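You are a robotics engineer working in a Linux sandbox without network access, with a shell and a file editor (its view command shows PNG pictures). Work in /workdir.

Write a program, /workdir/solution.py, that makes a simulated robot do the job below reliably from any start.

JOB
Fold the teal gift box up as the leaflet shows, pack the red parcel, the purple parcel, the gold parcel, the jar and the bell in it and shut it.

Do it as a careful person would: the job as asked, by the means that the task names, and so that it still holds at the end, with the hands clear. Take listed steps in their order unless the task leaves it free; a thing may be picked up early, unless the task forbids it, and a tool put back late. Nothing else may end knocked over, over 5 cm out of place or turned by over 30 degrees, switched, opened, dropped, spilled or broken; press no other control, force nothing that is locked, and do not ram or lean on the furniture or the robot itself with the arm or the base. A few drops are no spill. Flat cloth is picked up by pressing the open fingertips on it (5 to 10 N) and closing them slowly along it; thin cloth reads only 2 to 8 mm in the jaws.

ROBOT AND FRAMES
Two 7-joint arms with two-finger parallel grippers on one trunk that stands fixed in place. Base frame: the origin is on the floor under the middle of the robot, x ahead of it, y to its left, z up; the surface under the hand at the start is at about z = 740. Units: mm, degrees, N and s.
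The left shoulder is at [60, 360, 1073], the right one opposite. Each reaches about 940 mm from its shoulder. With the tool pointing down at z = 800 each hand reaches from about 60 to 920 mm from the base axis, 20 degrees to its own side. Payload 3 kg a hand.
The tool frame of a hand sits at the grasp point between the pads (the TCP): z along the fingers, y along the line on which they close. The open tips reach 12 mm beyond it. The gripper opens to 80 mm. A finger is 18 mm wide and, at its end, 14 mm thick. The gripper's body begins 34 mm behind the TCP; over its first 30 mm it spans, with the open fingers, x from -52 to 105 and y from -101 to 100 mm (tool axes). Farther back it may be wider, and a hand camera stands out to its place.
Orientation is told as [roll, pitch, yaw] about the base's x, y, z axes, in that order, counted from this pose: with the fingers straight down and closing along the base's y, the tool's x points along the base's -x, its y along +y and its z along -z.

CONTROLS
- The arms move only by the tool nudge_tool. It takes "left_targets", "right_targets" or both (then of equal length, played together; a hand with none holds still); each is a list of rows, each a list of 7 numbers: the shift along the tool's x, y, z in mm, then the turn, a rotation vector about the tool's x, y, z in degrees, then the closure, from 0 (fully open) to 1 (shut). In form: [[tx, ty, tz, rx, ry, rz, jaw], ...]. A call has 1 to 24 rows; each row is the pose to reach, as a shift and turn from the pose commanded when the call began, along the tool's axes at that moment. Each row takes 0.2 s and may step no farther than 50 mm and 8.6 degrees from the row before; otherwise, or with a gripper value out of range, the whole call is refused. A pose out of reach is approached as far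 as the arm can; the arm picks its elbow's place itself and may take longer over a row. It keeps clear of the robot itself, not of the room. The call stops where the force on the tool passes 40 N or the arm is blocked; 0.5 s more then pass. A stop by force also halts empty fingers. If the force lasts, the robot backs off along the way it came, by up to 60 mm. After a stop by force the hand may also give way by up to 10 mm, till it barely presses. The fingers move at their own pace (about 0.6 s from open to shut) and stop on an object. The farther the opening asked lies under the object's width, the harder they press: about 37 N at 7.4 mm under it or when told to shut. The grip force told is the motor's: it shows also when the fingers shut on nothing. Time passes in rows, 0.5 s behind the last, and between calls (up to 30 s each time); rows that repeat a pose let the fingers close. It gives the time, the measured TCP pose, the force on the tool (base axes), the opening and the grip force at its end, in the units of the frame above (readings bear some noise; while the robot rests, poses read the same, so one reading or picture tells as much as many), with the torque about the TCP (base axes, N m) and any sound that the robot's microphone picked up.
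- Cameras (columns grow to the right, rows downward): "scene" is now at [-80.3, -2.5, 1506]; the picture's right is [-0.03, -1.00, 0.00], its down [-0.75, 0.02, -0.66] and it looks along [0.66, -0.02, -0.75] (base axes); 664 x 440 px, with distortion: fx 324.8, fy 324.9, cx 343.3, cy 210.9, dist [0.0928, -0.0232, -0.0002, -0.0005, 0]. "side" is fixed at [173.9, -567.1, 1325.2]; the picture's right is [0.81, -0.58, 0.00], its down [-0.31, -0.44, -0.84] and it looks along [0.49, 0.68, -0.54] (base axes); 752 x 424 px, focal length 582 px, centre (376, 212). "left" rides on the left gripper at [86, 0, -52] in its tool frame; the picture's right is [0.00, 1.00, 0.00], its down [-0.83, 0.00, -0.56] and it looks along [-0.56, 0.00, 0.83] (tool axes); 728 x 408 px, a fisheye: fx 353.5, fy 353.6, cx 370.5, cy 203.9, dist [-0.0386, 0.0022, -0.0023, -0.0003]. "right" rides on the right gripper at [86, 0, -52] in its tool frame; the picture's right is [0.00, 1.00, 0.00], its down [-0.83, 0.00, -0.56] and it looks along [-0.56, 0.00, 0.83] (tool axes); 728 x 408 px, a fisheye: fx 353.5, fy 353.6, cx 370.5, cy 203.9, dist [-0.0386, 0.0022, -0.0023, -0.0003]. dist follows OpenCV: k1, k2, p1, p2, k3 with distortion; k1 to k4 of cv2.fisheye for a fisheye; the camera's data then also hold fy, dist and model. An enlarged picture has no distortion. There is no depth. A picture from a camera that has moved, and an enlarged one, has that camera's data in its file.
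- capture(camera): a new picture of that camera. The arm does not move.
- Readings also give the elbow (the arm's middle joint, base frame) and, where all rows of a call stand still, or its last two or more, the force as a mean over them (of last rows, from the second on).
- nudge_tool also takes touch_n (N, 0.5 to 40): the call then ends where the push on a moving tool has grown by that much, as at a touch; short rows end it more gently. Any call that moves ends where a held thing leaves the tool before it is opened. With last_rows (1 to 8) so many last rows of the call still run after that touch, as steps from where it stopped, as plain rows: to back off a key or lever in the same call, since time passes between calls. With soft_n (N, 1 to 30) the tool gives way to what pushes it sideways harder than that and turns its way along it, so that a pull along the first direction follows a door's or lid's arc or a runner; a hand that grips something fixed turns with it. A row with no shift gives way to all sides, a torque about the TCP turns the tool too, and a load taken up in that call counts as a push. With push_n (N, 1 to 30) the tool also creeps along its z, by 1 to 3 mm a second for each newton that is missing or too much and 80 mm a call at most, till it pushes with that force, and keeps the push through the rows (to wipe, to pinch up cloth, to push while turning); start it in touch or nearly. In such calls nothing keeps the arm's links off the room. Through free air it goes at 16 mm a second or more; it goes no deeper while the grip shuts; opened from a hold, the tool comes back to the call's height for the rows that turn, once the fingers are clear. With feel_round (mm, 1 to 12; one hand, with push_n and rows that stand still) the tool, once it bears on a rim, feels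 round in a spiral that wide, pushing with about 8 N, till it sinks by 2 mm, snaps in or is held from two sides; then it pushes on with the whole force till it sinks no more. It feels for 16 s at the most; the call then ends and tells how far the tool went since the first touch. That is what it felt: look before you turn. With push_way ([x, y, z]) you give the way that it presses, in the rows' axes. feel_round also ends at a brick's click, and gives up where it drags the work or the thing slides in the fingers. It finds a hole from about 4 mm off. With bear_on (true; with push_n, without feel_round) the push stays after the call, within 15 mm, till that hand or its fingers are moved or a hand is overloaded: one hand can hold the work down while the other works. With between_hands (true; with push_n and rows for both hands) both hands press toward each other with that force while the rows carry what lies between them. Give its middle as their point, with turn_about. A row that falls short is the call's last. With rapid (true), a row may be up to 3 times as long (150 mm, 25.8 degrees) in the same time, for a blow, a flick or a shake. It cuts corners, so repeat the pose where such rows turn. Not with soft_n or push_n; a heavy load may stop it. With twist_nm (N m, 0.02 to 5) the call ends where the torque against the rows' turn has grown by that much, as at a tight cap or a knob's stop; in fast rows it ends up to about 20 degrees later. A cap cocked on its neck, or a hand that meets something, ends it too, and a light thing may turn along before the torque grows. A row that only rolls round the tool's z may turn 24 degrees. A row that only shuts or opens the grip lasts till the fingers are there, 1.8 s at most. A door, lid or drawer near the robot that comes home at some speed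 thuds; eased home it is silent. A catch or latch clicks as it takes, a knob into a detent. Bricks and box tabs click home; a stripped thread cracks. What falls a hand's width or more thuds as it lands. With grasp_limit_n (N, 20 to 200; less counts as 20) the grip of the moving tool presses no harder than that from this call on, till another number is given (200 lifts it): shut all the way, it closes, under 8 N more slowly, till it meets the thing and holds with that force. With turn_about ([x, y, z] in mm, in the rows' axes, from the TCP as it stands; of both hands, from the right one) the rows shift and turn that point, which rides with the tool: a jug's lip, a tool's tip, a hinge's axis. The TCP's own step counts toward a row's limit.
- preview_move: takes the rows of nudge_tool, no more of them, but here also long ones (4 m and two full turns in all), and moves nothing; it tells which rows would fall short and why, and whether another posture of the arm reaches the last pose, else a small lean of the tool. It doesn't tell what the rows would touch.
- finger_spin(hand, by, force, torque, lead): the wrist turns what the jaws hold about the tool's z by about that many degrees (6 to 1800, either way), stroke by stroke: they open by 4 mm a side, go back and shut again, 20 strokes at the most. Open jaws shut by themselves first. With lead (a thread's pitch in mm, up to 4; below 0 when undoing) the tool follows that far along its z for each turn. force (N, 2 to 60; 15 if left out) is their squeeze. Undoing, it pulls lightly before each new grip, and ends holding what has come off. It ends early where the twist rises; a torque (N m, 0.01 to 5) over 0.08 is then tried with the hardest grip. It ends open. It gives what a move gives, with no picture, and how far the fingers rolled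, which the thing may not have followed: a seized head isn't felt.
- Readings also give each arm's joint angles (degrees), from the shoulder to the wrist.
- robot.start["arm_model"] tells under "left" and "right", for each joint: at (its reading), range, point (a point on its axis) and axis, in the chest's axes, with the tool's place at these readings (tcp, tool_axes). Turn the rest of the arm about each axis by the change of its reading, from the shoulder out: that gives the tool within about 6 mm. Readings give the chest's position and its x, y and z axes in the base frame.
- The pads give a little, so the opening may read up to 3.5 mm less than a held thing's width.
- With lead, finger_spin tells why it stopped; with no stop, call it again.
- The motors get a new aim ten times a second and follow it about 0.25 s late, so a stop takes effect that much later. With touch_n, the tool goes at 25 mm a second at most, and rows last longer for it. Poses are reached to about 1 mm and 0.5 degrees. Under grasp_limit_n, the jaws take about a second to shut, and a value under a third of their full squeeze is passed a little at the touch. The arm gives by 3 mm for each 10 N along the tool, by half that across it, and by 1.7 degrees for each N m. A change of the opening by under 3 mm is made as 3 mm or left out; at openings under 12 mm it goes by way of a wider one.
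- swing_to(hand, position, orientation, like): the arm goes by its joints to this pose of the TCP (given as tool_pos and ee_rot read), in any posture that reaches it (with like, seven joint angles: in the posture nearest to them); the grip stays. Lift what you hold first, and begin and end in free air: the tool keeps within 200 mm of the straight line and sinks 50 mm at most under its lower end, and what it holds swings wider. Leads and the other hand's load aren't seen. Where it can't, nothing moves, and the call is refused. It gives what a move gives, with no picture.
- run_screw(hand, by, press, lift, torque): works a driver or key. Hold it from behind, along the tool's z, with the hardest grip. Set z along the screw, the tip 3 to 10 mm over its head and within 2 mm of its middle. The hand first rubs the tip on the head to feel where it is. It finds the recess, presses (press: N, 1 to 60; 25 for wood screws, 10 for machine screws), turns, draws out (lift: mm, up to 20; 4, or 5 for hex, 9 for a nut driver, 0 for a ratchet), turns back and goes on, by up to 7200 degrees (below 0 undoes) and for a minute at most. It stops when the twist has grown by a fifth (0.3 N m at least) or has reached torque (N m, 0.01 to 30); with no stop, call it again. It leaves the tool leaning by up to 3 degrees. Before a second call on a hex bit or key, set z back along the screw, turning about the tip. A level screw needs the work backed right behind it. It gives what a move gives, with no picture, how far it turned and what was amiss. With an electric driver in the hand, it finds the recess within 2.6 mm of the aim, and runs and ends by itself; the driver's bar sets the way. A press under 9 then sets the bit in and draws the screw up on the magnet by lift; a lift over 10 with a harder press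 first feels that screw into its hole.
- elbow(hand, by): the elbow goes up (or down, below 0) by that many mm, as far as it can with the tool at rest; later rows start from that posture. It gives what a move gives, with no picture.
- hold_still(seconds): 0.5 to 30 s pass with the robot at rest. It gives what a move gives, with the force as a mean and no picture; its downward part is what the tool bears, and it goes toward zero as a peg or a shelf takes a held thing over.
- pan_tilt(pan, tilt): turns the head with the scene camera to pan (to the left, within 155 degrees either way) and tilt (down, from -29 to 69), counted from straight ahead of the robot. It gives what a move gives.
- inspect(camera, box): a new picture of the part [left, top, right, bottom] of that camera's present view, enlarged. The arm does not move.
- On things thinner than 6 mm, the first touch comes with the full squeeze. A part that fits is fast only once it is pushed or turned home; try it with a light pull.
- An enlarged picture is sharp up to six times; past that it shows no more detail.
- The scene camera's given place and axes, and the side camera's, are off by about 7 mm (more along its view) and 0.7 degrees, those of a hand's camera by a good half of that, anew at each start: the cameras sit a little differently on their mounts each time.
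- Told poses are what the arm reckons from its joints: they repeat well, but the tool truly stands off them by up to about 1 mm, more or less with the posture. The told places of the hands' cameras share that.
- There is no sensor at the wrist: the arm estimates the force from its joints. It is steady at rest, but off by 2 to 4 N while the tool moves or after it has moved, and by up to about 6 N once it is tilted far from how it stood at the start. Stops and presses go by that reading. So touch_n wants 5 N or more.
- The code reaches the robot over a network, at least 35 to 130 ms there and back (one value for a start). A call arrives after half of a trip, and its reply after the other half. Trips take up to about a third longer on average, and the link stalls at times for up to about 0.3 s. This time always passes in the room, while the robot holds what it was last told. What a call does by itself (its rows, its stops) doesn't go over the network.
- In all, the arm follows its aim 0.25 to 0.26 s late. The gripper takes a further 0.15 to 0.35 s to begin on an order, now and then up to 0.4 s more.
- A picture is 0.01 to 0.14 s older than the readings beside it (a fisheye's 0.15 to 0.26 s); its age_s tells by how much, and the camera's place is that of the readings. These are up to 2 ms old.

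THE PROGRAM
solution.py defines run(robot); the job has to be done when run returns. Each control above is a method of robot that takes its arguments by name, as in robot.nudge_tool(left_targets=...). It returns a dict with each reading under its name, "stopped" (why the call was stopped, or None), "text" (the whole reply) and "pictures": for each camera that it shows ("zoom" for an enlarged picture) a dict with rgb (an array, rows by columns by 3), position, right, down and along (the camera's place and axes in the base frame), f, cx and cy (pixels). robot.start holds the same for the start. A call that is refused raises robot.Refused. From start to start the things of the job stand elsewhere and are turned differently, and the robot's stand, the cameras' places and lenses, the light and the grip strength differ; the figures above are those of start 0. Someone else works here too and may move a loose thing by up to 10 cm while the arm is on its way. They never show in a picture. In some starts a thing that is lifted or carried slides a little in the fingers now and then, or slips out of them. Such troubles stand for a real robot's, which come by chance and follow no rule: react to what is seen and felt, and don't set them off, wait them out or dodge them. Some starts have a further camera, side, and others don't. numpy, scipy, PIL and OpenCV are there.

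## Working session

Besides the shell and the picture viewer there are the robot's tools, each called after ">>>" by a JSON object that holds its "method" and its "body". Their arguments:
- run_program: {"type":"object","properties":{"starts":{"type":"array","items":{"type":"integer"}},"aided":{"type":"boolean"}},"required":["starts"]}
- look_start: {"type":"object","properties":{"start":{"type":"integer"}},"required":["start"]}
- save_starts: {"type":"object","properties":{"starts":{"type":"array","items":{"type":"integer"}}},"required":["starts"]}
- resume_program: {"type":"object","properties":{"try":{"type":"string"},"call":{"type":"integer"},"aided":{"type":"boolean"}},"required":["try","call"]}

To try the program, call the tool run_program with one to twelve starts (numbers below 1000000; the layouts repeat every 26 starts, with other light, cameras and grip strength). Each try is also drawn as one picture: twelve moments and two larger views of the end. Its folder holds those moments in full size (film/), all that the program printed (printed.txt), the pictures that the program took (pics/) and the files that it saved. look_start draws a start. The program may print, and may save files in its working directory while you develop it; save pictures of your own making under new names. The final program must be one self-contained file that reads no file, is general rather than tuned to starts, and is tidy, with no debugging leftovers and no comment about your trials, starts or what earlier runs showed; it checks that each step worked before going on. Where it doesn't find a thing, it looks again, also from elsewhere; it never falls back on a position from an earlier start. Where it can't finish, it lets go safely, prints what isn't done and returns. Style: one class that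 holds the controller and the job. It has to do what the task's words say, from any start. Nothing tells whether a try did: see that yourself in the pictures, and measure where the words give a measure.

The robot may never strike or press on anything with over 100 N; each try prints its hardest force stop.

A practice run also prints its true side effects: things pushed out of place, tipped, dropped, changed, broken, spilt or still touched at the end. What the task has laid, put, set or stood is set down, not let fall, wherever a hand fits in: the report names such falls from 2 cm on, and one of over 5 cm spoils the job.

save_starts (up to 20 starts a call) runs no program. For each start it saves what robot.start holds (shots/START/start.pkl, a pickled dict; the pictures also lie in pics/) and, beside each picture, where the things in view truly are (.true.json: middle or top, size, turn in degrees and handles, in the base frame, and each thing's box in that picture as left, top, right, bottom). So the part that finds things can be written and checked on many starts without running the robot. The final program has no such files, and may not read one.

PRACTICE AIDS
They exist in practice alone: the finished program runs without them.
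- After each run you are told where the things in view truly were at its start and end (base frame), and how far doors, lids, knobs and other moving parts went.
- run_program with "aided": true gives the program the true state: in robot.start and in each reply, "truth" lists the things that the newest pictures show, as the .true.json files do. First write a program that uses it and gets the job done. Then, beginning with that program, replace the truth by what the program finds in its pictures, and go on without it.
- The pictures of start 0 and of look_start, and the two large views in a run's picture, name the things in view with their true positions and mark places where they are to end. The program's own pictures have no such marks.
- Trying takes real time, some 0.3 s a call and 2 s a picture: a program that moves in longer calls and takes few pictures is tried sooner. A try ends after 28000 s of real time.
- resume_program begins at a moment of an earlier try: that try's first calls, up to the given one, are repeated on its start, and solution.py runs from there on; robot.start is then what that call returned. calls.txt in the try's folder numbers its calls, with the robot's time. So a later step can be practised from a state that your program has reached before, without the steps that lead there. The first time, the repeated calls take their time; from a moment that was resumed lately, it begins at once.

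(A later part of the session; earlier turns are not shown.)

```bash
cd /workdir && cat src/c_see.py src/d_table.py
```

```text
    # ------------------------------------------------------------------ cameras

    def camera(self, view):
        """A view's place and axes (as rows), corrected for how the camera sits on its mount."""
        axes = np.array([view['right'], view['down'], view['along']], float)
        error = self.mount[view['camera']]
        return view['position'] + error[:3] @ axes, turn(error[3:], -1) @ axes

    def project(self, view, points):
        origin, axes = self.camera(view)
        x, y, z = np.moveaxis((points - origin) @ axes.T, -1, 0)
        k = view.get('dist')
        if view.get('model') == 'fisheye':
            radius = np.hypot(x, y) + 1e-9
            off = np.minimum(np.arctan2(radius, z), 1.5)
            gain = off * np.polyval([*k[::-1], 1], off * off) / radius
            x, y = x * gain, y * gain
        else:
            x, y = np.clip(np.array([x, y]) / np.maximum(z, 1), -1.4, 1.4)
            if k is not None:
                r2 = x * x + y * y
                gain = 1 + r2 * (k[0] + r2 * (k[1] + r2 * k[4]))
                x, y = (x * gain + 2 * k[2] * x * y + k[3] * (r2 + 2 * x * x),
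                        y * gain + 2 * k[3] * x * y + k[2] * (r2 + 2 * y * y))
        return np.stack([view['f'] * x + view['cx'],
                         view.get('fy', view['f']) * y + view['cy']], -1)

    def sample(self, view, image, points):
        """The image's values at a two-dimensional array of points in the room."""
        pixels = self.project(view, points).astype(np.float32)
        return cv2.remap(image, pixels, None, cv2.INTER_LINEAR)

    @staticmethod
    def as_view(camera, picture):
        """A picture with its camera's name and two measures of teal: a contrast and a share."""
        red, green, blue = np.moveaxis(
            cv2.GaussianBlur(picture['rgb'].astype(np.float32), (0, 0), 0.6), -1, 0)
        contrast = np.minimum(green, blue) - red
        return dict(picture, camera=camera, teal=np.dstack([contrast, contrast / (green + 25)]))

    def take(self, camera, points=None):
        """A new view; with points, enlarged to show just these."""
        if points is None:
            return self.as_view(camera, self.robot.capture(camera=camera)['pictures'][camera])
        pixels = self.project(self.overview, points)
        size = vec(*self.overview['rgb'].shape[1::-1])
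        low, high = np.maximum(pixels.min(0) - 12, 0), np.minimum(pixels.max(0) + 12, size)
        reply = self.robot.inspect(camera=camera, box=[int(c) for c in (*low, *high)])
        return self.as_view(camera, reply['pictures']['zoom'])

    def cover(self, view, gain, bodies):
        """The sum of a gain image over the picture of some convex bodies."""
        hulls = [cv2.convexHull(np.int32(self.project(view, body) * 16)) for body in bodies]
        corners = np.vstack(hulls)[:, 0] // 16
        low = np.maximum(corners.min(0) - 2, 0)
        part = gain[low[1]:max(corners[:, 1].max() + 3, 0), low[0]:max(corners[:, 0].max() + 3, 0)]
        if not part.size:
            return 0.0
        mask = np.zeros(part.shape, np.uint8)
        for hull in hulls:
            cv2.fillConvexPoly(mask, np.int32(hull - 16 * low), 1, shift=4)
        return float((part * mask).sum())

    @staticmethod
    def climb(score, guess, steps):
        """The (x, y, yaw) near a guess that scores best."""
        simplex = guess + np.vstack([np.zeros(3), np.diag(steps)])
        best = minimize(lambda place: -score(place), guess, method='Nelder-Mead', options=dict(
            initial_simplex=simplex, xatol=0.2, fatol=np.inf, maxfev=150))
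        return best.x

    # ------------------------------------------------------------------ seeing the box

    def frames(self, place, angle):
        """For each panel, the turn and shift that take it from the flat blank into the room."""
        frames = {None: (turn(Z, place[2]), vec(place[0], place[1], TABLE + 1.5))}
        for name, (parent, _) in PANELS.items():
            axes, shift = frames[parent]
            start, end = self.outline[name][:2]
            fold = turn(unit(end - start), angle[name])
            frames[name] = axes @ fold, shift + axes @ (start - fold @ start)
        return frames

    def panels(self, place):
        frames = self.frames(place, self.angle)
        return [ring @ frames[name][0].T + frames[name][1] for name, ring in self.outline.items()]

    def within(self, name, points):
        ring = self.outline[name]
        inward = np.cross(Z, np.roll(ring, -1, 0) - ring)
        return (points @ inward.T >= (ring * inward).sum(1)).all(-1)

    def sample_rim(self):
        """Points along the panels' edges: panel, place, outward way, and whether it is a cut."""
        rim = []
        for index, (name, ring) in enumerate(self.outline.items()):
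            for start, end in zip(ring, np.roll(ring, -1, 0)):
                count = int(np.linalg.norm(end - start) / 6)
                outward = unit(np.cross(end - start, Z))
                for point in np.linspace(start, end, count + 1, endpoint=False)[1:]:
                    cut = not any(self.within(other, point + outward) for other in PANELS)
                    rim.append((index, point, outward, cut))
        return [np.array(column) for column in zip(*rim)]

    def edges(self, view, frames):
        """Where a view should show teal ending: panel, point and the way out of the teal."""
        index, flat, outward, cut = self.rim
        origin = self.camera(view)[0]
        axes, shifts = (np.array([frames[name][i] for name in PANELS])[index] for i in (0, 1))
        points = np.einsum('nij,nj->ni', axes, flat) + shifts
        outward = np.einsum('nij,nj->ni', axes, outward)
        facing = (unit(origin - points) * axes[..., 2]).sum(1)
        points += 1.5 * np.sign(facing)[:, None] * axes[..., 2]
        back = unit(origin - points)
        across = unit(np.cross(np.cross(axes[..., 2], outward), back))
        across *= np.sign((across * outward).sum(1))[:, None]
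        hidden, backed = np.zeros((2, len(points)), bool)
        for number, name in enumerate(PANELS):
            panel_axes, shift = frames[name]
            eye = (origin - shift) @ panel_axes
            for offset, flags in ((-2.0, hidden), (3.0, backed)):
                ray = (points + offset * across - origin) @ panel_axes
                reach = -eye[2] / np.where(ray[:, 2], ray[:, 2], 1e-9)
                hit = self.within(name, eye + reach[:, None] * ray) & (index != number)
                flags |= hit & (reach > 0) & ((reach < 1) | (flags is backed))
        lined = cut & ((outward * back).sum(1) > 0.4)
        seen = ~hidden & (lined | ~backed) & (abs(facing) > 0.2)
        return index[seen], points[seen], across[seen]

    def offsets(self, view, points, across, radius):
        """How far out from each point the teal truly ends; nan where it doesn't nearby."""
        steps = np.arange(-radius - 2, radius + 2.1, 0.5)
        profile = self.sample(view, view['teal'], points[:, None] + steps[:, None] * across[:, None])
        contrast, share = np.moveaxis(profile, -1, 0)
        drop = contrast[:, 2:-6] + contrast[:, 3:-5] - contrast[:, 5:-3] - contrast[:, 6:-2]
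        inner, outer = share[:, :-8], np.minimum(share[:, 7:-1], share[:, 8:])
        ends = (inner > 0.25) & (outer < np.minimum(inner - 0.2, 0.3)) & (outer != 0)
        ends[:, 1:-1] &= (drop[:, 1:-1] >= drop[:, :-2]) & (drop[:, 1:-1] > drop[:, 2:])
        ends[:, [0, -1]] = False
        best = np.where(ends, abs(steps[4:-4]), np.inf).argmin(1).clip(1, drop.shape[1] - 2)
        rows = np.arange(len(points))
        before, peak, after = (drop[rows, best + i] for i in (-1, 0, 1))
        fine = 0.25 * (after - before) / np.maximum(2 * peak - before - after, 1e-3)
        return np.where(ends[rows, best], steps[4:-4][best] + fine, np.nan)

    def moves_with(self, name):
        """For each panel, whether it turns with this panel's crease."""
        moving = {None: False}
        for other, (parent, _) in PANELS.items():
            moving[other] = other == name or moving[parent]
        return np.array([moving[other] for other in PANELS])

    def fit(self, views, free, radii, mounts=False):
        """Fit the box's place, the free creases and, if asked, the cameras' mounts to the edges."""
        cameras = list(self.mount) if mounts else []
        spread = vec(50, 50, 20, *[12] * len(free), *[5, 5, 5, 0.5, 0.5, 0.5] * len(cameras))
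        moved = np.r_[np.zeros(3 + len(free)), *(self.mount[camera] for camera in cameras)]
        for radius in radii:
            frames = self.frames(self.place, self.angle)
            normal, pull = np.diag(spread ** -2), -moved * spread ** -2
            found, expected = np.zeros((2, len(PANELS)))
            for view in views:
                index, points, across = self.edges(view, frames)
                gap = self.offsets(view, points, across, radius)
                np.add.at(found, index, abs(gap) < 1.5)
                np.add.at(expected, index, 1)

                def swing(pivot):
                    return np.radians(np.cross(points - pivot, across))

                slopes = [across[:, :2], swing(frames[None][1])[:, 2]]
                for name in free:
                    axes, shift = frames[name]
                    start, end = self.outline[name][:2] @ axes.T + shift
                    slopes.append(swing(start) @ unit(end - start) * self.moves_with(name)[index])
                origin, axes = self.camera(view)
                slopes += [-np.c_[across @ axes.T, swing(origin) @ axes.T] * (view['camera'] == c)
                           for c in cameras]
                slopes = np.column_stack(slopes)
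                weight = np.nan_to_num(0.3 / (1 + (3 * gap / radius) ** 2) ** 2)
                normal += slopes.T * weight @ slopes
                pull += slopes.T * weight @ np.nan_to_num(gap)
            step = np.linalg.solve(normal, pull)
            moved += step
            self.place = self.place + step[:3]
            for name, change in zip(free, step[3:]):
                self.angle[name] += change
            for camera, change in zip(cameras, step[3 + len(free):].reshape(-1, 6)):
                self.mount[camera] += change
        self.support = dict(zip(PANELS, found))
        return found.sum(), expected.sum()

    def search_box(self, view, guesses):
        """Move the box's place to where its shape covers the most teal."""
        gain = np.clip((view['teal'][..., 1] - 0.22) * 8, -0.6, 1)

        def score(place):
            return self.cover(view, gain, self.panels(place))

        self.place = self.climb(score, max(guesses, key=score), (15, 15, 5))

    # ------------------------------------------------------------------ seeing the table

    def survey(self):
        """From the overview: the table's front edge, its right end and what stands in the way."""
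        xs, ys = GRID[:, 0, 0], GRID[0, :, 1]
        colour = self.sample(self.overview, self.overview['rgb'], GRID).astype(np.float32)
        warmth = np.log((colour[..., 0] + 8) / (colour[..., 2] + 8))
        light = colour.mean(-1)
        near = abs(ys - self.place[1]) < 330
        beside = (abs(xs - self.place[0]) < 150)[:, None] & near & (warmth > 0.1)
        warmth -= np.median(warmth[beside])
        light /= np.median(light[beside])
        wood = (warmth > -0.18) & (light > 0.8)
        lower_rim = xs[(wood[:, near].mean(1) > 0.3).argmax()] - CELL / 2
        eye = self.camera(self.overview)[0]
        self.edge = lower_rim + (lower_rim - eye[0]) * TABLE_THICKNESS / (eye[2] - TABLE)
        top = abs(xs - self.edge - 250) < 240
        grey = (np.median(warmth[top], 0) < -0.18) | (np.median(light[top], 0) < 0.4)
        self.table_end = ys[grey & (ys < self.place[1] - 300)].max(initial=ys[0])
        leftmost = max(panel[:, 1].max() for panel in self.panels(self.place))
        self.things['left side'] = vec(self.edge, leftmost + 520, 0), vec(900, 500, 60), 0
        paper = (warmth < -0.2) & (light > 0.8) & (self.sample(
            self.overview, self.overview['teal'], GRID)[..., 1] < 0.2)
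        paper &= (abs(xs - self.edge - 450) < 150)[:, None] & (ys > self.table_end + 30)
        paper = cv2.morphologyEx(np.uint8(paper), cv2.MORPH_OPEN, np.ones((3, 3), np.uint8))
        labels = cv2.connectedComponents(paper)[1]
        ahead = labels[:, near][paper[:, near] > 0]
        if ahead.size:
            sheet = np.float32(GRID[labels == np.bincount(ahead).argmax(), :2])
            hull = cv2.approxPolyDP(cv2.convexHull(sheet), 6, True)[:, 0]
            start, end = min(zip(hull, np.roll(hull, -1, 0)), key=lambda e: e[1][1] - e[0][1])
            yaw = np.degrees(np.arctan2(end[0] - start[0], start[1] - end[1]))
            middle = (start + end) / 2 + 200 * vec(cos(yaw), sin(yaw))
            half = vec(203, np.linalg.norm(end - start) / 2 + 5, 270)
            self.things['leaflet'] = vec(*middle, yaw), half, LEAFLET_SLOPE

    def clearance(self, points, but=None):
        """How far each point keeps from the things that stand on the table."""
        gaps = []
        for name, (place, half, slope) in self.things.items():
            if name != but:
                local = (points - vec(*place[:2], TABLE)) @ turn(Z, place[2])
                local[..., 0] -= slope * local[..., 2]
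                gaps.append((abs(local) - half).max(-1))
        return np.min(gaps, 0)

    @staticmethod
    def likeness(view, name):
        """For each pixel, 1 where it has a present's colour, 0 on a glint and -1 elsewhere."""
        hue, hue_range, least = PRESENTS[name][1]
        image = cv2.GaussianBlur(view['rgb'].astype(np.float32), (0, 0), 0.7)
        tone, saturation, _ = np.moveaxis(cv2.cvtColor(image + 3, cv2.COLOR_RGB2HSV), -1, 0)
        off = abs((tone - hue + 180) % 360 - 180)
        match = np.minimum((saturation - least) * 12, (hue_range - off) / 4)
        return np.where((image.max(-1) > 240) & (match < 0), 0, np.clip(match, -1, 1))

    @staticmethod
    def body(name, place, lift=0):
        return PRESENTS[name][0] @ turn(Z, place[2]).T + vec(*place[:2], TABLE + lift)

    def match_present(self, name, view, gain, guesses, lift=0):
        """Where a present covers the most of its colour, and the share of it that is seen."""
        distance = np.linalg.norm(vec(*guesses[0][:2], TABLE) - view['position'])
        soft = cv2.GaussianBlur(gain, (0, 0), 2 * view['f'] / distance)

        def score(place):
            return self.cover(view, soft, [self.body(name, place, lift)])

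        place = self.climb(score, self.climb(score, max(guesses, key=score), (8, 8, 12)), (2, 2, 3))
        seen, full = (self.cover(view, image, [self.body(name, place, lift)])
                      for image in (gain > 0, np.ones_like(gain)))
        return place, seen / max(full, 1)

    def search_present(self, name, view, region):
        """The likeliest place of a present in a region of the table, or None."""
        gain = self.likeness(view, name)
        if name == 'bell' and 'gold parcel' in self.things:
            hull = self.project(view, self.body('gold parcel', self.things['gold parcel'][0]))
            cv2.fillConvexPoly(gain, cv2.convexHull(np.int32(hull)), -1)
        size = int(PRESENTS[name][0][:, 0].max() * 1.6 / CELL) | 1
        plan = cv2.blur(np.maximum(self.sample(view, gain, GRID + 20 * Z), 0), (size, size))
        x, y, _ = GRID[np.unravel_index((plan * region).argmax(), plan.shape)]
        place, share = self.match_present(name, view, gain,
                                          [vec(x, y, yaw) for yaw in range(0, 180, 15)])
        self.dbg = share
        return place if share > 0.4 else None

    def note_present(self, name, place):
        self.things[name] = place, abs(PRESENTS[name][0]).max(0), 0
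```

```bash
cd /workdir && cat lib.py prim.py c2.py can.py
```

```text
import numpy as np, cv2, json, pickle, time
from scipy.spatial.transform import Rotation as Rot
np.set_printoptions(precision=1,suppress=True,linewidth=200)
R0=np.diag([-1.,1,-1])
def rot(rpy): return Rot.from_euler('xyz',rpy,degrees=True).as_matrix()@R0
def rpy_of(R): return Rot.from_matrix(R@R0).as_euler('xyz',degrees=True)
def Rx(a): return Rot.from_euler('x',a,degrees=True).as_matrix()
def Ry(a): return Rot.from_euler('y',a,degrees=True).as_matrix()
def Rz(a): return Rot.from_euler('z',a,degrees=True).as_matrix()
def V(*a): return np.array(a,float)
def split(R,h):
    up=-R[:,2]; ax=np.cross([0,0,1.],up); n=np.linalg.norm(ax); tilt=ax/max(n,1e-9)*np.degrees(np.arctan2(n,up[2]))
    M=Rot.from_rotvec(-tilt,degrees=True).as_matrix()@R@R0; mid=-60 if h=='left' else 70
    return V(tilt[0],tilt[1],(np.degrees(np.arctan2(M[1,0],M[0,0]))-mid+180)%360-180+mid)
def join(a): return Rot.from_rotvec([a[0],a[1],0],degrees=True).as_matrix()@Rz(a[2])@R0
class Bot:
    def __init__(s,robot):
        s.robot=robot; s.last=robot.start; s.cmd={}; s.jaw={}; s.truth={}; s.n=0
        s.note(robot.start)
        for h in ('left','right'):
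            s.sync(h); s.jaw[h]=float(np.clip(1-s.last[h+'_gripper_width']/80,0,1))
    def note(s,r):
        if 'left_tool_pos' in r: s.last=r
        for t in r.get('truth') or []: s.truth[t['name'].replace('teal gift box ','')]=t
        return r
    def call(s,name,**k):
        s.n+=1
        r=s.note(getattr(s.robot,name)(**k))
        if __import__('os').environ.get('ROBOT_DEV_LOG'):
            with open('trace.pkl','ab') as f: pickle.dump((name,k,{a:b for a,b in r.items() if a not in('pictures','truth')}),f)
        return r
    def pos(s,h): return np.array(s.last[h+'_tool_pos'],float)
    def R(s,h): return rot(s.last[h+'_ee_rot'])
    def F(s,h): return np.array(s.last[h+'_wrist_force'],float)
    def sync(s,h): s.cmd[h]=(s.pos(h),s.R(h))
    def swing(s,h,p,R,**k):
        r=s.call('swing_to',hand=h,position=list(map(float,p)),orientation=list(map(float,rpy_of(R))),**k)
        s.cmd[h]=(np.array(p,float),R); return r
    def move(s,left=None,right=None,step=40,turn=8,**k):
        ways={h:w for h,w in (('left',left),('right',right)) if w is not None}
        n=len(next(iter(ways.values())))
        cur={h:(*s.cmd[h],s.jaw[h]) for h in ways}; rows={h:[] for h in ways}
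        for i in range(n):
            tgt={}; m=1; dec={}
            for h,w in ways.items():
                p,R,j=(list(w[i])+[None]*3)[:3]; c=cur[h]
                t=tgt[h]=(c[0] if p is None else np.array(p,float),c[1] if R is None else R,c[2] if j is None else j)
                dec[h]=a,b=split(c[1],h),split(t[1],h)
                m=max(m,int(np.ceil(np.linalg.norm(t[0]-c[0])/step-1e-6)),int(np.ceil(np.linalg.norm(a-b)/turn*1.02-1e-6)))
            while any(np.degrees(Rot.from_matrix(join(a+q/m*(b-a)).T@join(a+(q+1)/m*(b-a))).magnitude())>8.45 for a,b in dec.values() for q in range(m)): m+=1
            for h,t in tgt.items():
                c=cur[h]; a,b=dec[h]
                for q in range(1,m+1):
                    f=q/m; rows[h].append((c[0]+f*(t[0]-c[0]),join(a+f*(b-a)),t[2]))
                cur[h]=t
        N=len(next(iter(rows.values())))
        i=0
        while i<N:
            e=min(N,i+24)
            for h in ways:
                while np.degrees(Rot.from_matrix(s.cmd[h][1].T@rows[h][e-1][1]).magnitude())>170: e-=1
            args={}
            for h in ways:
                p0,Rr=s.cmd[h]
                args[h+'_targets']=[[*map(float,Rr.T@(p-p0)),*map(float,Rot.from_matrix(Rr.T@R).as_rotvec(degrees=True)),float(j)] for p,R,j in rows[h][i:e]]
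            r=s.call('nudge_tool',**args,**k)
            for h in ways:
                s.cmd[h]=rows[h][e-1][:2]; s.jaw[h]=rows[h][e-1][2]
            if r['stopped']:
                print('  stopped:',r['stopped'].split(';')[0][:150])
                for h in ways: s.sync(h)
                return r
            i=e
        return r
    def go(s,h,*w,**k): return s.move(**{h:list(w)},**k)
    def setbox(s,x,y,yaw,z=740.):
        s.o=V(x,y,z); s.B=Rz(yaw); s.yaw=yaw
    def W(s,u,v,w): return s.o+s.B@V(u,v,w)
    def loc(s,p): return s.B.T@(np.array(p)-s.o)
    def O(s,yaw=0,ru=0,rv=0): return s.B@Ry(rv)@Rx(ru)@Rz(yaw)@R0
    def show(s,tag='',hands=('left','right')):
        t=' | '.join(f"{h[0]} {s.loc(s.pos(h))} F{s.B.T@s.F(h)} w{s.last[h+'_gripper_width']} j{[int(s.last[h+'_joint angles'][i]) for i in (2,4,5,6)]}" for h in hands)
        snd=[l for l in s.last['text'].split('\n') if 'sound' in l or 'heard' in l]
        print(f'#{s.n} {tag}: {t} || {s.angles()}',*snd)
    def angles(s,r=None):
        T=(r or s.last).get('truth') or []
        b=[t for t in T if t['name']=='teal gift box']
        ab=lambda n:''.join(w[0].upper() for w in n.replace('teal gift box ','').split())
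        old=s.__dict__.setdefault('shown',{}); ch=[t for t in T if 'now' in t and 'gift' in t['name'] and abs(t['now']-old.get(t['name'],0))>0.7]
        for t in ch: old[t['name']]=t['now']
        return ' '.join(f"{ab(t['name'])}={t['now']}" for t in ch)+' '+' '.join(f"box{t['centre']} y{t['yaw']} t{t['tilt']}" for t in b)
    def zoom(s,cam,p,size,pic=None):
        pic=pic or s.pics[cam]
        c=project(pic,np.array([p]))[0]; d=np.linalg.norm(np.array(p)-pic['position']); h=size/d*pic['f']/2
        H,W=pic['rgb'].shape[:2]
        box=[int(max(0,c[0]-h*W/H)),int(max(0,c[1]-h)),int(min(W,c[0]+h*W/H)),int(min(H,c[1]+h))]
        return s.call('inspect',camera=cam,box=box)
def project(pic,P):
    A=np.array([pic['right'],pic['down'],pic['along']]); c=(np.asarray(P,float)-pic['position'])@A.T
    x,y=c[...,0]/c[...,2],c[...,1]/c[...,2]; m=pic.get('model')
    if m=='fisheye':
        r=np.hypot(c[...,0],c[...,1])+1e-9; th=np.arctan2(r,c[...,2]); k=pic['dist']; t2=th*th
        d=th*(1+t2*(k[0]+t2*(k[1]+t2*(k[2]+t2*k[3])))); x,y=d*c[...,0]/r,d*c[...,1]/r
    elif m=='radial':
        k1,k2,p1,p2,k3=pic['dist']; r2=x*x+y*y; g=1+r2*(k1+r2*(k2+r2*k3))
        x,y=x*g+2*p1*x*y+p2*(r2+2*x*x),y*g+p1*(r2+2*y*y)+2*p2*x*y
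    return np.stack([pic['f']*x+pic['cx'],pic.get('fy',pic['f'])*y+pic['cy']],-1)
def loadpic(path):
    p=json.load(open(path.replace('.png','.json')))
    for k in ('position','right','down','along'): p[k]=np.array(p[k])
    p['rgb']=cv2.imread(path)[:,:,::-1].copy(); return p
def print(*a,**k):
    if not __import__("os").environ.get("ROBOT_DEV_LOG"): return __import__("builtins").print(*a,**k)
    import builtins
    with open('log.txt','a') as f: builtins.print(*a,file=f)
from lib import *
sin=lambda a:np.sin(np.radians(a)); cos=lambda a:np.cos(np.radians(a))
J=lambda w:float(np.clip(1-w/80,0,1))
UP=V(0,0,1)
def turn(ax,a): return Rot.from_rotvec(np.array(ax,float)*np.radians(a)).as_matrix()
class Job(Bot):
    def locate(s):
        t=s.truth['teal gift box']; s.setbox(*t['centre'][:2],t['yaw'])
    def ang(s,n): return s.truth[n]['now']
    def g(s,h): return s.last[h+'_grip_force']
    def T(s,psi,lean=0,roll=0): return Rz(psi)@Ry(lean)@Rx(roll)@R0
    def at(s,p,R,w=None,off=(0,0,0)):
        return (s.W(*(V(*p)-R@V(*off))),s.B@R,None if w is None else J(w))
    def tip(s,h,off): return s.loc(s.pos(h)+s.R(h)@V(*off))
    def rock(s,h,H,e,psi,L,a0,phi1,D=9,P=25):
        H=V(*H); e=V(*e); ax=np.cross(UP,e); R1=s.T(psi); sy=np.sign(R1[:,1]@e)
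        def inner(D,z,w,phi,wc): return s.at(H-e*D+UP*z,turn(ax,-phi)@R1,wc,(0,-sy*(w/2+9),12))
        wd=lambda:s.last[h+'_gripper_width']
        def show(t): print('  ',t,s.tip(h,(0,sy*wd()/2,12)),s.tip(h,(0,-sy*(wd()/2+9),12)),f"{np.degrees(np.arcsin(sy*s.R(h)[2,1])):.1f} F{s.B.T@s.F(h)} w{wd()} g{s.g(h)}",s.angles())
        r0=L*cos(a0)+1.5*sin(a0); w=r0+3+D-9; t0=-2 if a0<4 else 0
        s.go(h,inner(D,60,w,t0,w)); s.go(h,inner(D,14,w,t0,w),step=20); s.go(h,inner(D,-2,w,t0,w),step=3); show('touch')
        zt=s.tip(h,(0,-sy*(w/2+9),12))[2]; k=np.clip(s.F(h)[2]/(zt+2),1.5,3); zi=zt-P/k
        s.go(h,inner(D,zi,w,t0,w),step=3); show(f'press k{k:.1f}')
        wc=w; phi=t0; ww=w
        while True:
            for i in range(3):
                if s.g(h)>(9 if phi==t0 else 7.5): break
                wc-=3.2; s.go(h,(None,None,J(wc))); show('sq')
                if phi>t0 and s.g(h)<4: phi1=0; break
            if phi>=phi1: break
            phi=min(phi1,phi+6); s.go(h,inner(D,zi,wd()+2,phi,wc),turn=2); show(f'ph{phi}')
        s.go(h,(None,None,J(wd()+4))); show('open')
        w=wd(); s.go(h,inner(D,8,w,phi,w),inner(D+5,10,w,phi,w+14),inner(D+5,60,w,0,w+14),step=6); show('rel')
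from can import *
class C2(Can):
    def lift_side(s,h,sg,psi,P=22,D=10,tilt=10):
        e=V(sg,0,0); ax=np.cross(UP,e); R1=s.T(psi); sy=np.sign(R1[:,1]@e)
        def inner(z,w,phi,wc=None): return s.at(e*(121.5-D)+UP*z,turn(ax,-phi)@R1,w if wc is None else wc,(0,-sy*(w/2+9),12))
        def show(t): print('  ',t,s.tip(h,(0,sy*s.wd(h)/2,12))[::2],f"{np.degrees(np.arcsin(sy*s.R(h)[2,1])):.1f} F{(s.B.T@s.F(h))[::2]} w{s.wd(h)} g{s.g(h)} t{s.last['time_s']}",s.angles())
        w=51; wc=44
        s.go(h,*[inner(z,w,-2) for z in (70,30,12,7,5,3.5,2,0,-2)]); show('touch')
        zt=s.tip(h,(0,-sy*(w/2+9),12))[2]; k=np.clip(s.F(h)[2]/(zt+2),1.8,3); zi=zt-P/k
        s.go(h,inner(zt+.3,w,-2),inner(zt+.3,(w+wc)/2,-2,wc),inner(zt+.3,wc,-2))
        s.go(h,inner(zi,wc,-2),inner(zi,wc,-2,wc-3.2),step=4); wc-=3.2; show('sq')
        for i in range(2):
            if s.g(h)>12: break
            wc-=3.2; s.go(h,(None,None,J(wc))); show('sq')
        w=s.wd(h)+1
        z0=s.tip(h,(0,sy*s.wd(h)/2,12))[2]
        s.go(h,inner(zi,w,31,wc),turn=2.5); show('top'); w=s.wd(h)
        s.call('hold_still',seconds=2)
        s.go(h,inner(zt,w,31,wc),inner(zt+2,w+4,31,54),inner(zt+2,54,31),inner(zt+8,54,0)); show('back')
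        def outer(r,z,phi,w,wc=None): return s.at(e*(121.5+r)+UP*z,turn(ax,-phi)@R1,w if wc is None else wc,(0,sy*w/2,12))
        mid=lambda r,z,phi,w:s.at(e*(121.5+r)+UP*z,turn(ax,-phi)@R1,w,(0,0,12))
        z=z0+2.2
        for w in (28,36):
            s.go(h,outer(50,z+10,-tilt,54),outer(48,z+5,-tilt,44,w),outer(46,z+2,-tilt,w),outer(43,z+.5,-tilt,w),outer(39,z,-tilt,w),outer(35,z,-tilt,w),outer(32,z,-tilt,w)); show('under')
            s.go(h,outer(32,z,-tilt,w-2,0),outer(32,z,-tilt,w-5,0),outer(32,z,-tilt,22,0),outer(32,z,-tilt,20,0)); show('shut')
            r=s.go(h,outer(32,z+4,-tilt,16,0),outer(32,z+9,-tilt,13,0),outer(32,z+15,-tilt,10,0),outer(30,z+21,-8,8,0),outer(28,z+26,-4,6,0),outer(25,z+30,0,6,0),soft=True); show('0')
            if not r['stopped']:
                psi=np.clip((s.wd(h)-2.6)*11,0,40)
                r=s.go(h,outer(10,41,psi,5,0),turn=4,step=4,soft=True); show(f'turn {psi:.0f}')
            if not r['stopped']: break
            s.go(h,(s.pos(h)+UP*15,None,J(54))); s.locate()
        s.call('hold_still',seconds=1)
        s.o=s.o+s.B@e*4; print('  est',s.o)
        s.go(h,mid(4,42,psi,64),mid(8,44,psi/2,64),mid(10,36,0,64),mid(10,14,0,64)); show('open')
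        s.go(h,mid(8,14,0,0),mid(6,14,0,0),mid(4,17,0,0),mid(2,21,0,0),mid(0,25,0,0),mid(0,28,0,0)); show('deep')
        s.cmd[h]=(V(*s.cmd[h][0][:2],s.pos(h)[2]),s.cmd[h][1])
    def drag(s,h,path):
        p=s.loc(s.cmd[h][0]); R=s.B.T@s.cmd[h][1]; pose=lambda dz:s.at(p+UP*dz,R,0)
        cur=V(*s.o[:2],s.yaw); way=[pose(4)]
        for q in path:
            n=int(max(abs(q[2]-cur[2])/6,np.hypot(*(q-cur)[:2])/20))+1
            for x in np.linspace(cur,q,n+1)[1:]: s.setbox(*x); way.append(pose(4))
            cur=q
        s.go(h,*way,pose(1),pose(1)); s.show('carried',[h])
    def let_go(s,h,sg):
        p=s.loc(s.cmd[h][0]); R=s.B.T@s.cmd[h][1]; e=V(sg,0,0)
        s.go(h,s.at(p,R,40),s.at(p+UP*70,R,40)); s.show('let go',[h])
    def side(s,h,sg,a0,v,psi=90,top=158,lean=0,dwell=8):
        R=s.T(psi,lean); sy=np.sign(R[0,1]*sg)
        def push(a,out=0):
            c=2+max(0,a-135)/10-out
            if a<90: r,z=L*cos(a)+1.5*sin(a),1.5+L*sin(a)-1.5*cos(a)-9
            else: r,z=(L-9)*cos(a)+1.5*sin(a),1.5+(L-9)*sin(a)-1.5*cos(a)
            if a>90: z-=c*sin(a-90); c*=cos(a-90)
            return s.at((sg*(121.5+r-c),v,z),R,0,(0,-sy*(13 if a<90 else 10),12))
        s.go(h,up(push(a0,16),70),push(a0,16),push(a0,5),*[push(a) for a in np.linspace(a0,136,10)]); s.show('136',[h])
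        s.go(h,*[push(a) for a in np.linspace(141,top,4)]); s.show('top',[h])
        s.call('hold_still',seconds=dwell); s.show('held',[h])
        s.go(h,push(140),push(120),push(102),push(92,3),push(90,14),up(push(90,14),70)); s.show('rel',[h])
from fold import *
SH={'left':V(60,360,0),'right':V(60,-360,0)}
HAND={1:'right',-1:'left'}
up=lambda p,dz:(p[0]+UP*dz,*p[1:])
class Abort(Exception): pass
class Can(Job2):
    def park(s,h,z=200):
        sg=1 if h=='right' else -1
        return s.at((sg*300,20,z),s.T(90+sg*90),60)
    def move(s,soft=False,**k):
        r=super().move(**k)
        if not soft and (r['stopped'] or 'short by' in r['text']): s.show('ABORT'); raise Abort()
        return r
    def M(s,h): return s.B.T@np.array(s.last[h+'_moment'])*1000
    def carry(s,path,A=79):
        h='left'; R=s.T(-90)
        pose=lambda z,w:s.at((-121.5-2*(w>31),45,z),R,w,(0,0,12))
        s.go(h,pose(100,36),pose(24,36),pose(24,30),pose(24,0)); s.show('pinch',[h])
        cur=V(*s.o[:2],s.yaw); way=[up(pose(24,0),3)]
        for q in path:
            n=int(max(abs(q[2]-cur[2])/6,np.hypot(*(q-cur)[:2])/20))+1
            for x in np.linspace(cur,q,n+1)[1:]: s.setbox(*x); way.append(up(pose(24,0),3))
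            cur=q
        s.go(h,*way,pose(24,0),pose(24,0)); s.show('carried',[h])
        s.go(h,pose(24,30)); s.go(h,pose(90,30)); s.show('up',[h])
    def side(s,h,sg,a0,v,top=156,lean=-12):
        def push(a,out=0):
            a=max(a,a0); c=min(6,2.2/sin(min(a,90)))+max(0,a-135)/10-out; w=50 if a<60 else 30 if a<85 else 20
            if a<90: r,z=L*cos(a)+1.5*sin(a),max(3.5,1.5+L*sin(a)-1.5*cos(a)-6-a/25)
            else: r,z=(L-9)*cos(a)+1.5*sin(a),1.5+(L-9)*sin(a)-1.5*cos(a)
            if a>90: z-=c*sin(a-90); c*=cos(a-90)
            R=turn((0,sg,0),2)@s.T(-90*np.sign(v),lean*min(1,max(0,a-a0)/50))
            return s.at((sg*(121.5+r-c),v,z),R,w,(0,w/2*np.sign(R[0,1]*sg),12))
        s.go(h,*[up(push(0,13),dz) for dz in (90,25,8,2,0)],push(0,7),push(0,3),*[push(a) for a in (a0,a0+4,a0+9,a0+15,38,46)]); s.show('45',[h])
        s.go(h,*[push(a) for a in np.linspace(55,136,9)]); s.show('136',[h])
        s.go(h,*[push(a) for a in np.linspace(141,top,4)]); s.show('top',[h])
        s.call('hold_still',seconds=2); s.show('held',[h])
        s.go(h,push(140),push(120),push(102),push(92,3),push(90,14),up(push(90,14),70)); s.show('rel',[h])
    def press(s,h,u,v,psi,lean=-10,w=50,depth=7,roll=0):
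        pose=lambda z:s.at((u,v,z),turn((0,1,0),roll)@s.T(psi,lean),w,(8,0,12))
        s.go(h,pose(100),pose(25),pose(9),pose(5),pose(3),pose(3-depth/2),pose(3-depth)); s.show('hold',[h])
    def rock(s,h,sg,psi,D=9,P=24,top=28):
        H=V(sg*121.5,0,0); e=V(sg,0,0); ax=np.cross(UP,e); R1=s.T(psi); sy=np.sign(R1[:,1]@e)
        def inner(z,w,phi,wc): return s.at(H-e*D+UP*z,turn(ax,-phi)@R1,wc,(0,-sy*(w/2+9),12))
        def show(t): print('  ',t,s.tip(h,(0,sy*s.wd(h)/2,12)),s.tip(h,(0,-sy*(s.wd(h)/2+9),12)),f"{np.degrees(np.arcsin(sy*s.R(h)[2,1])):.1f} F{s.B.T@s.F(h)} w{s.wd(h)} g{s.g(h)}",s.angles())
        w=L+3+D-9
        s.go(h,*[inner(z,w,-2,w) for z in (70,30,12,7,5,3.5,2,0,-2)]); show('touch')
        zt=s.tip(h,(0,-sy*(w/2+9),12))[2]; k=np.clip(s.F(h)[2]/(zt+2),1.8,3); zi=zt-P/k
        wc=w-3.2
        s.go(h,inner(zi,w,-2,w),inner(zi,w,-2,wc),step=3); show(f'press k{k:.1f}')
        for i in range(4):
            if s.g(h)>11: break
            wc-=3.2; s.go(h,(None,None,J(wc))); show('sq')
        w=s.wd(h)+2
        s.go(h,*[inner(zi,w,phi,wc) for phi in (2,6,10,14,18)]); show('18')
        if s.g(h)<9: wc-=3.2; w-=1.5
        s.go(h,*[inner(zi,w,phi,wc) for phi in (18,20,23,26,top,top,top,top,top)]); show('rocked'); ok=s.g(h)>3
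        s.go(h,inner(zi,w,20,wc),inner(zi,w,13,wc),inner(3,w,11,w+6),inner(6,w,11,w+6),inner(12,w,11,w+6),inner(70,w,3,w+6)); show('rel')
        return ok
    def sides(s,a0,top=141,w=60,lean=-4):
        def push(sg,a,out=0):
            a=max(a,a0[sg]); c=min(6,1.9/sin(min(a,90)))-out
            if a<90: r,z=L*cos(a)+1.5*sin(a),max(3.5,1.5+L*sin(a)-1.5*cos(a)-7-a/45)
            else: r,z=(L-9)*cos(a)+1.5*sin(a),1.5+(L-9)*sin(a)-1.5*cos(a)
            if a>90: z-=c*sin(a-90)/2; c*=cos(a-90)
            return s.at((sg*(121.5+r-c),0,z),s.T(90+90*sg,lean),w,(-8.5,0,12))
        both=lambda f:s.move(left=f(-1),right=f(1)); m=min(a0.values())
        both(lambda sg:[up(push(sg,0,13),dz) for dz in (110,25,8,2,0)]); s.show('down')
        both(lambda sg:[push(sg,0,7),push(sg,0,3),*[push(sg,a) for a in (m,m+4,m+9,m+15,38,46)]]); s.show('45')
        both(lambda sg:[push(sg,a) for a in np.linspace(55,top,10)]); s.show('top')
        s.call('hold_still',seconds=4); s.show('held')
        both(lambda sg:[push(sg,120),push(sg,100),push(sg,80,3),push(sg,70,8),up(push(sg,70,8),70)]); s.show('rel')
    def hold(s,sg,u=55,v=0,lean=-10,w=50,depth=7):
        h=HAND[sg]; pose=lambda z:s.at((sg*u,v,z),s.T(90+90*sg,lean),w,(8,0,12))
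        s.go(h,pose(100),pose(25),pose(9),pose(5),pose(3),pose(3-depth/2),pose(3-depth)); s.show('hold',[h])
    def ear(s,sg,sv,A=87,top=160,z=24,dwell=1.5):
        h=HAND[sg]; R=s.T(90); sy=np.sign(R[0,1]*sg)
        def P(a,w,out=0,A=A):
            n=V(sg*sin(A),0,-cos(A)); e=V(0,sv,0)*cos(a)-n*sin(a); m=n*cos(a)+V(0,sv,0)*sin(a)
            c=V(sg*(121.5+(z+8)*cos(A)),sv*71,0)+e*(43 if a<90 else 34 if a<120 else 34+(a-120)/8)+m*(1.5+out)
            c+=V(sg*10*(a<90),sv*9,0); c[2]=z
            return s.at(c,R,w,(0,-sy*w/2,12))
        g=38*np.tan(np.radians(180-top))+3.2
        s.go(h,up(P(-60,64,9),70),P(-60,64,9),P(-48,60),*[P(a,56) for a in (-36,-24,-12,0,12,25,40,55,70,85,100,115)]); s.show('115',[h])
        s.go(h,P(125,42,A=88),P(135,42,A=88),P(145,28,A=89),P(top-5,28,A=90),P(top,g,A=90)); s.show(f'top g{s.g(h)}',[h])
        s.call('hold_still',seconds=dwell)
        s.go(h,P(145,40,A=88),P(130,56),P(115,56),P(100,56,2),P(91,56,8),up(P(91,56,8),60)); s.show('rel',[h])
    def lift(s,h,sv,u,v0,Ls,a,c,tilt,out=0,w=80,dz=8):
        R=turn((-sv,0,0),tilt)@s.T(180 if h=='right' else 0)
        return s.at((u,v0+sv*(Ls*cos(a)+1.5*sin(a)-c+out),1.5+Ls*sin(a)-1.5*cos(a)-dz),R,w,(0,w/2*np.sign(R[1,1]*sv),12))
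    def front(s,u=42,t=22,lean=-12):
        h='right'; Rt=lambda t:turn((1,0,0),t)@s.T(180,lean); R=Rt(t); sy=np.sign(R[1,1])
        ledge=lambda v,z:s.at((u,v,z),R,80,(0,-sy*40,-6))
        def B(a,out=0):
            if a<68: return ledge(-74-87*cos(a)-(1.5+out)*sin(a),1.5+87*sin(a)-(1.5+out)*cos(a))
            return s.at((u,-74-70*cos(a)-(1.5+out)*sin(a),1.5+70*sin(a)-(1.5+out)*cos(a)),R,80,(0,-sy*40,12))
        s.go(h,ledge(-186,110),ledge(-186,20),ledge(-186,-4),ledge(-174,-4),ledge(-162,-4),*[B(a) for a in (3,8,15,23,31,39,48,57,66,75,84,92,96,96)]); s.show('96',[h])
        s.go(h,B(84),B(70),B(58),B(48),B(45,8),up(B(45,8),10),ledge(-170,90),ledge(-185,125)); s.show('rel',[h])
    def roll(s,u=48,w=37,lean=-12):
        h='right'; Rt=lambda t:turn((1,0,0),t)@s.T(180,lean); sy=np.sign(Rt(0)[1,1]); d=lambda a:V(0,-cos(a),sin(a))
        def A(f,c,r,t,back,out=0,wc=w):
            top=min(90,max(c/2,c-12))
            return s.at(V(u,-74,1.5)+45*d(f)+7*d(f+top)+r*d(f+c)+(1.5+out)*d(f+c-90),Rt(t),wc,(0,sy*(wc/2+back),12))
        s.go(h,up(A(45,0,34,5,10,28),55),A(45,0,34,5,10,28),A(45,0,34,5,10,5),*[A(f,8,34,5,10) for f in (55,65,75,83,90)]); s.show('90',[h])
        for pts in (((90,22,34,5,10),(90,34,34,5,10),(90,46,35,5,10)),((90,58,36,8,10),(90,70,36,12,10)),((90,80,27,16,0),(90,90,27,16,0)),((90,100,27,16,0),(90,112,28,12,0)),((90,124,31,6,0),(90,135,36,0,0))):
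            s.go(h,*[A(*p,-3) for p in pts]); s.show(f'over {pts[-1]}',[h])
            if s.F(h)[2]>25: raise Abort()
        s.look((0,-70,20),120)
        for wc,z in ((28,17),(20,14),(12,12)):
            s.go(h,s.at((u,-76+wc/2,z),Rt(0),wc,(0,0,12))); s.show(f'w{wc} g{s.g(h)}',[h])
        s.go(h,s.at((u,-70.5,12),Rt(0),0,(0,0,12))); s.show(f'shut g{s.g(h)}',[h])
        s.go(h,s.at((u,-70.5,12),Rt(0),30,(0,0,12))); s.show(f'open',[h])
    def ratchet(s,h,sg,psi,P=22):
        e=V(sg,0,0); ax=np.cross(UP,e); R1=s.T(psi); sy=np.sign(R1[:,1]@e)
        def inner(z,w,phi,wc=None): return s.at(e*(121.5-D)+UP*z,turn(ax,-phi)@R1,w if wc is None else wc,(0,-sy*(w/2+9),12))
        def show(t): print('  ',t,s.tip(h,(0,sy*s.wd(h)/2,12))[::2],s.tip(h,(0,-sy*(s.wd(h)/2+9),12))[::2],f"{np.degrees(np.arcsin(sy*s.R(h)[2,1])):.1f} F{(s.B.T@s.F(h))[::2]} w{s.wd(h)} g{s.g(h)} t{s.last['time_s']}",np.array(s.last[h+'_joint angles']).astype(int)[[0,2,4,5]],s.angles())
        def squeeze(wc,g,n):
            for i in range(n):
                if s.g(h)>g: break
                wc-=3.2; s.go(h,(None,None,J(wc)),(None,None,J(wc))); show('sq')
            return wc
        w=51; D=10
        s.go(h,*[inner(z,w,-2) for z in (70,30,12,7,5,3.5,2,0,-2)]); show('touch')
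        zt=s.tip(h,(0,-sy*(w/2+9),12))[2]; k=np.clip(s.F(h)[2]/(zt+2),1.8,3); zi=zt-P/k
        for n,(D,wc) in enumerate(((10,44),(14,47),(13,35))):
            s.go(h,inner(zt+.3,w,-2),inner(zt+.3,(w+wc)/2,-2,wc),inner(zt+.3,wc,-2)); show('close')
            if n==2 and s.g(h)<9: break
            s.go(h,inner(zi,wc,-2),inner(zi,wc,-2,wc-3.2),step=4); show('sq')
            wc=squeeze(wc-3.2,12,2)
            seen=s.tip(h,(0,sy*s.wd(h)/2,12))[0]*sg-121.5-(44.5,43.4,41)[n]
            w=s.wd(h)+1
            if n==0: s.go(h,inner(zi,w,31,wc),turn=1.5)
            else:
                for phi in (9,20):
                    s.go(h,inner(zi,s.wd(h),phi,wc),turn=3); show(f'ph{phi}'); wc=squeeze(wc,8,1)
                s.go(h,inner(zi,s.wd(h),31,wc),turn=3)
            show('top'); w=s.wd(h)
            s.go(h,*[inner(zi,w,31,wc)]*3,inner(zt,w,31,wc),inner(zt+2,w+4,31,57),inner(zt+2,57,31),inner(zt+2,57,-2)); show('back'); w=57
            s.o=s.o+s.B@e*(seen-3); print('   est',s.o)
        s.go(h,inner(zt,20,-1,20),inner(zt+1,8,0,0),inner(zt+1,6,0,0)); show('shut')
```

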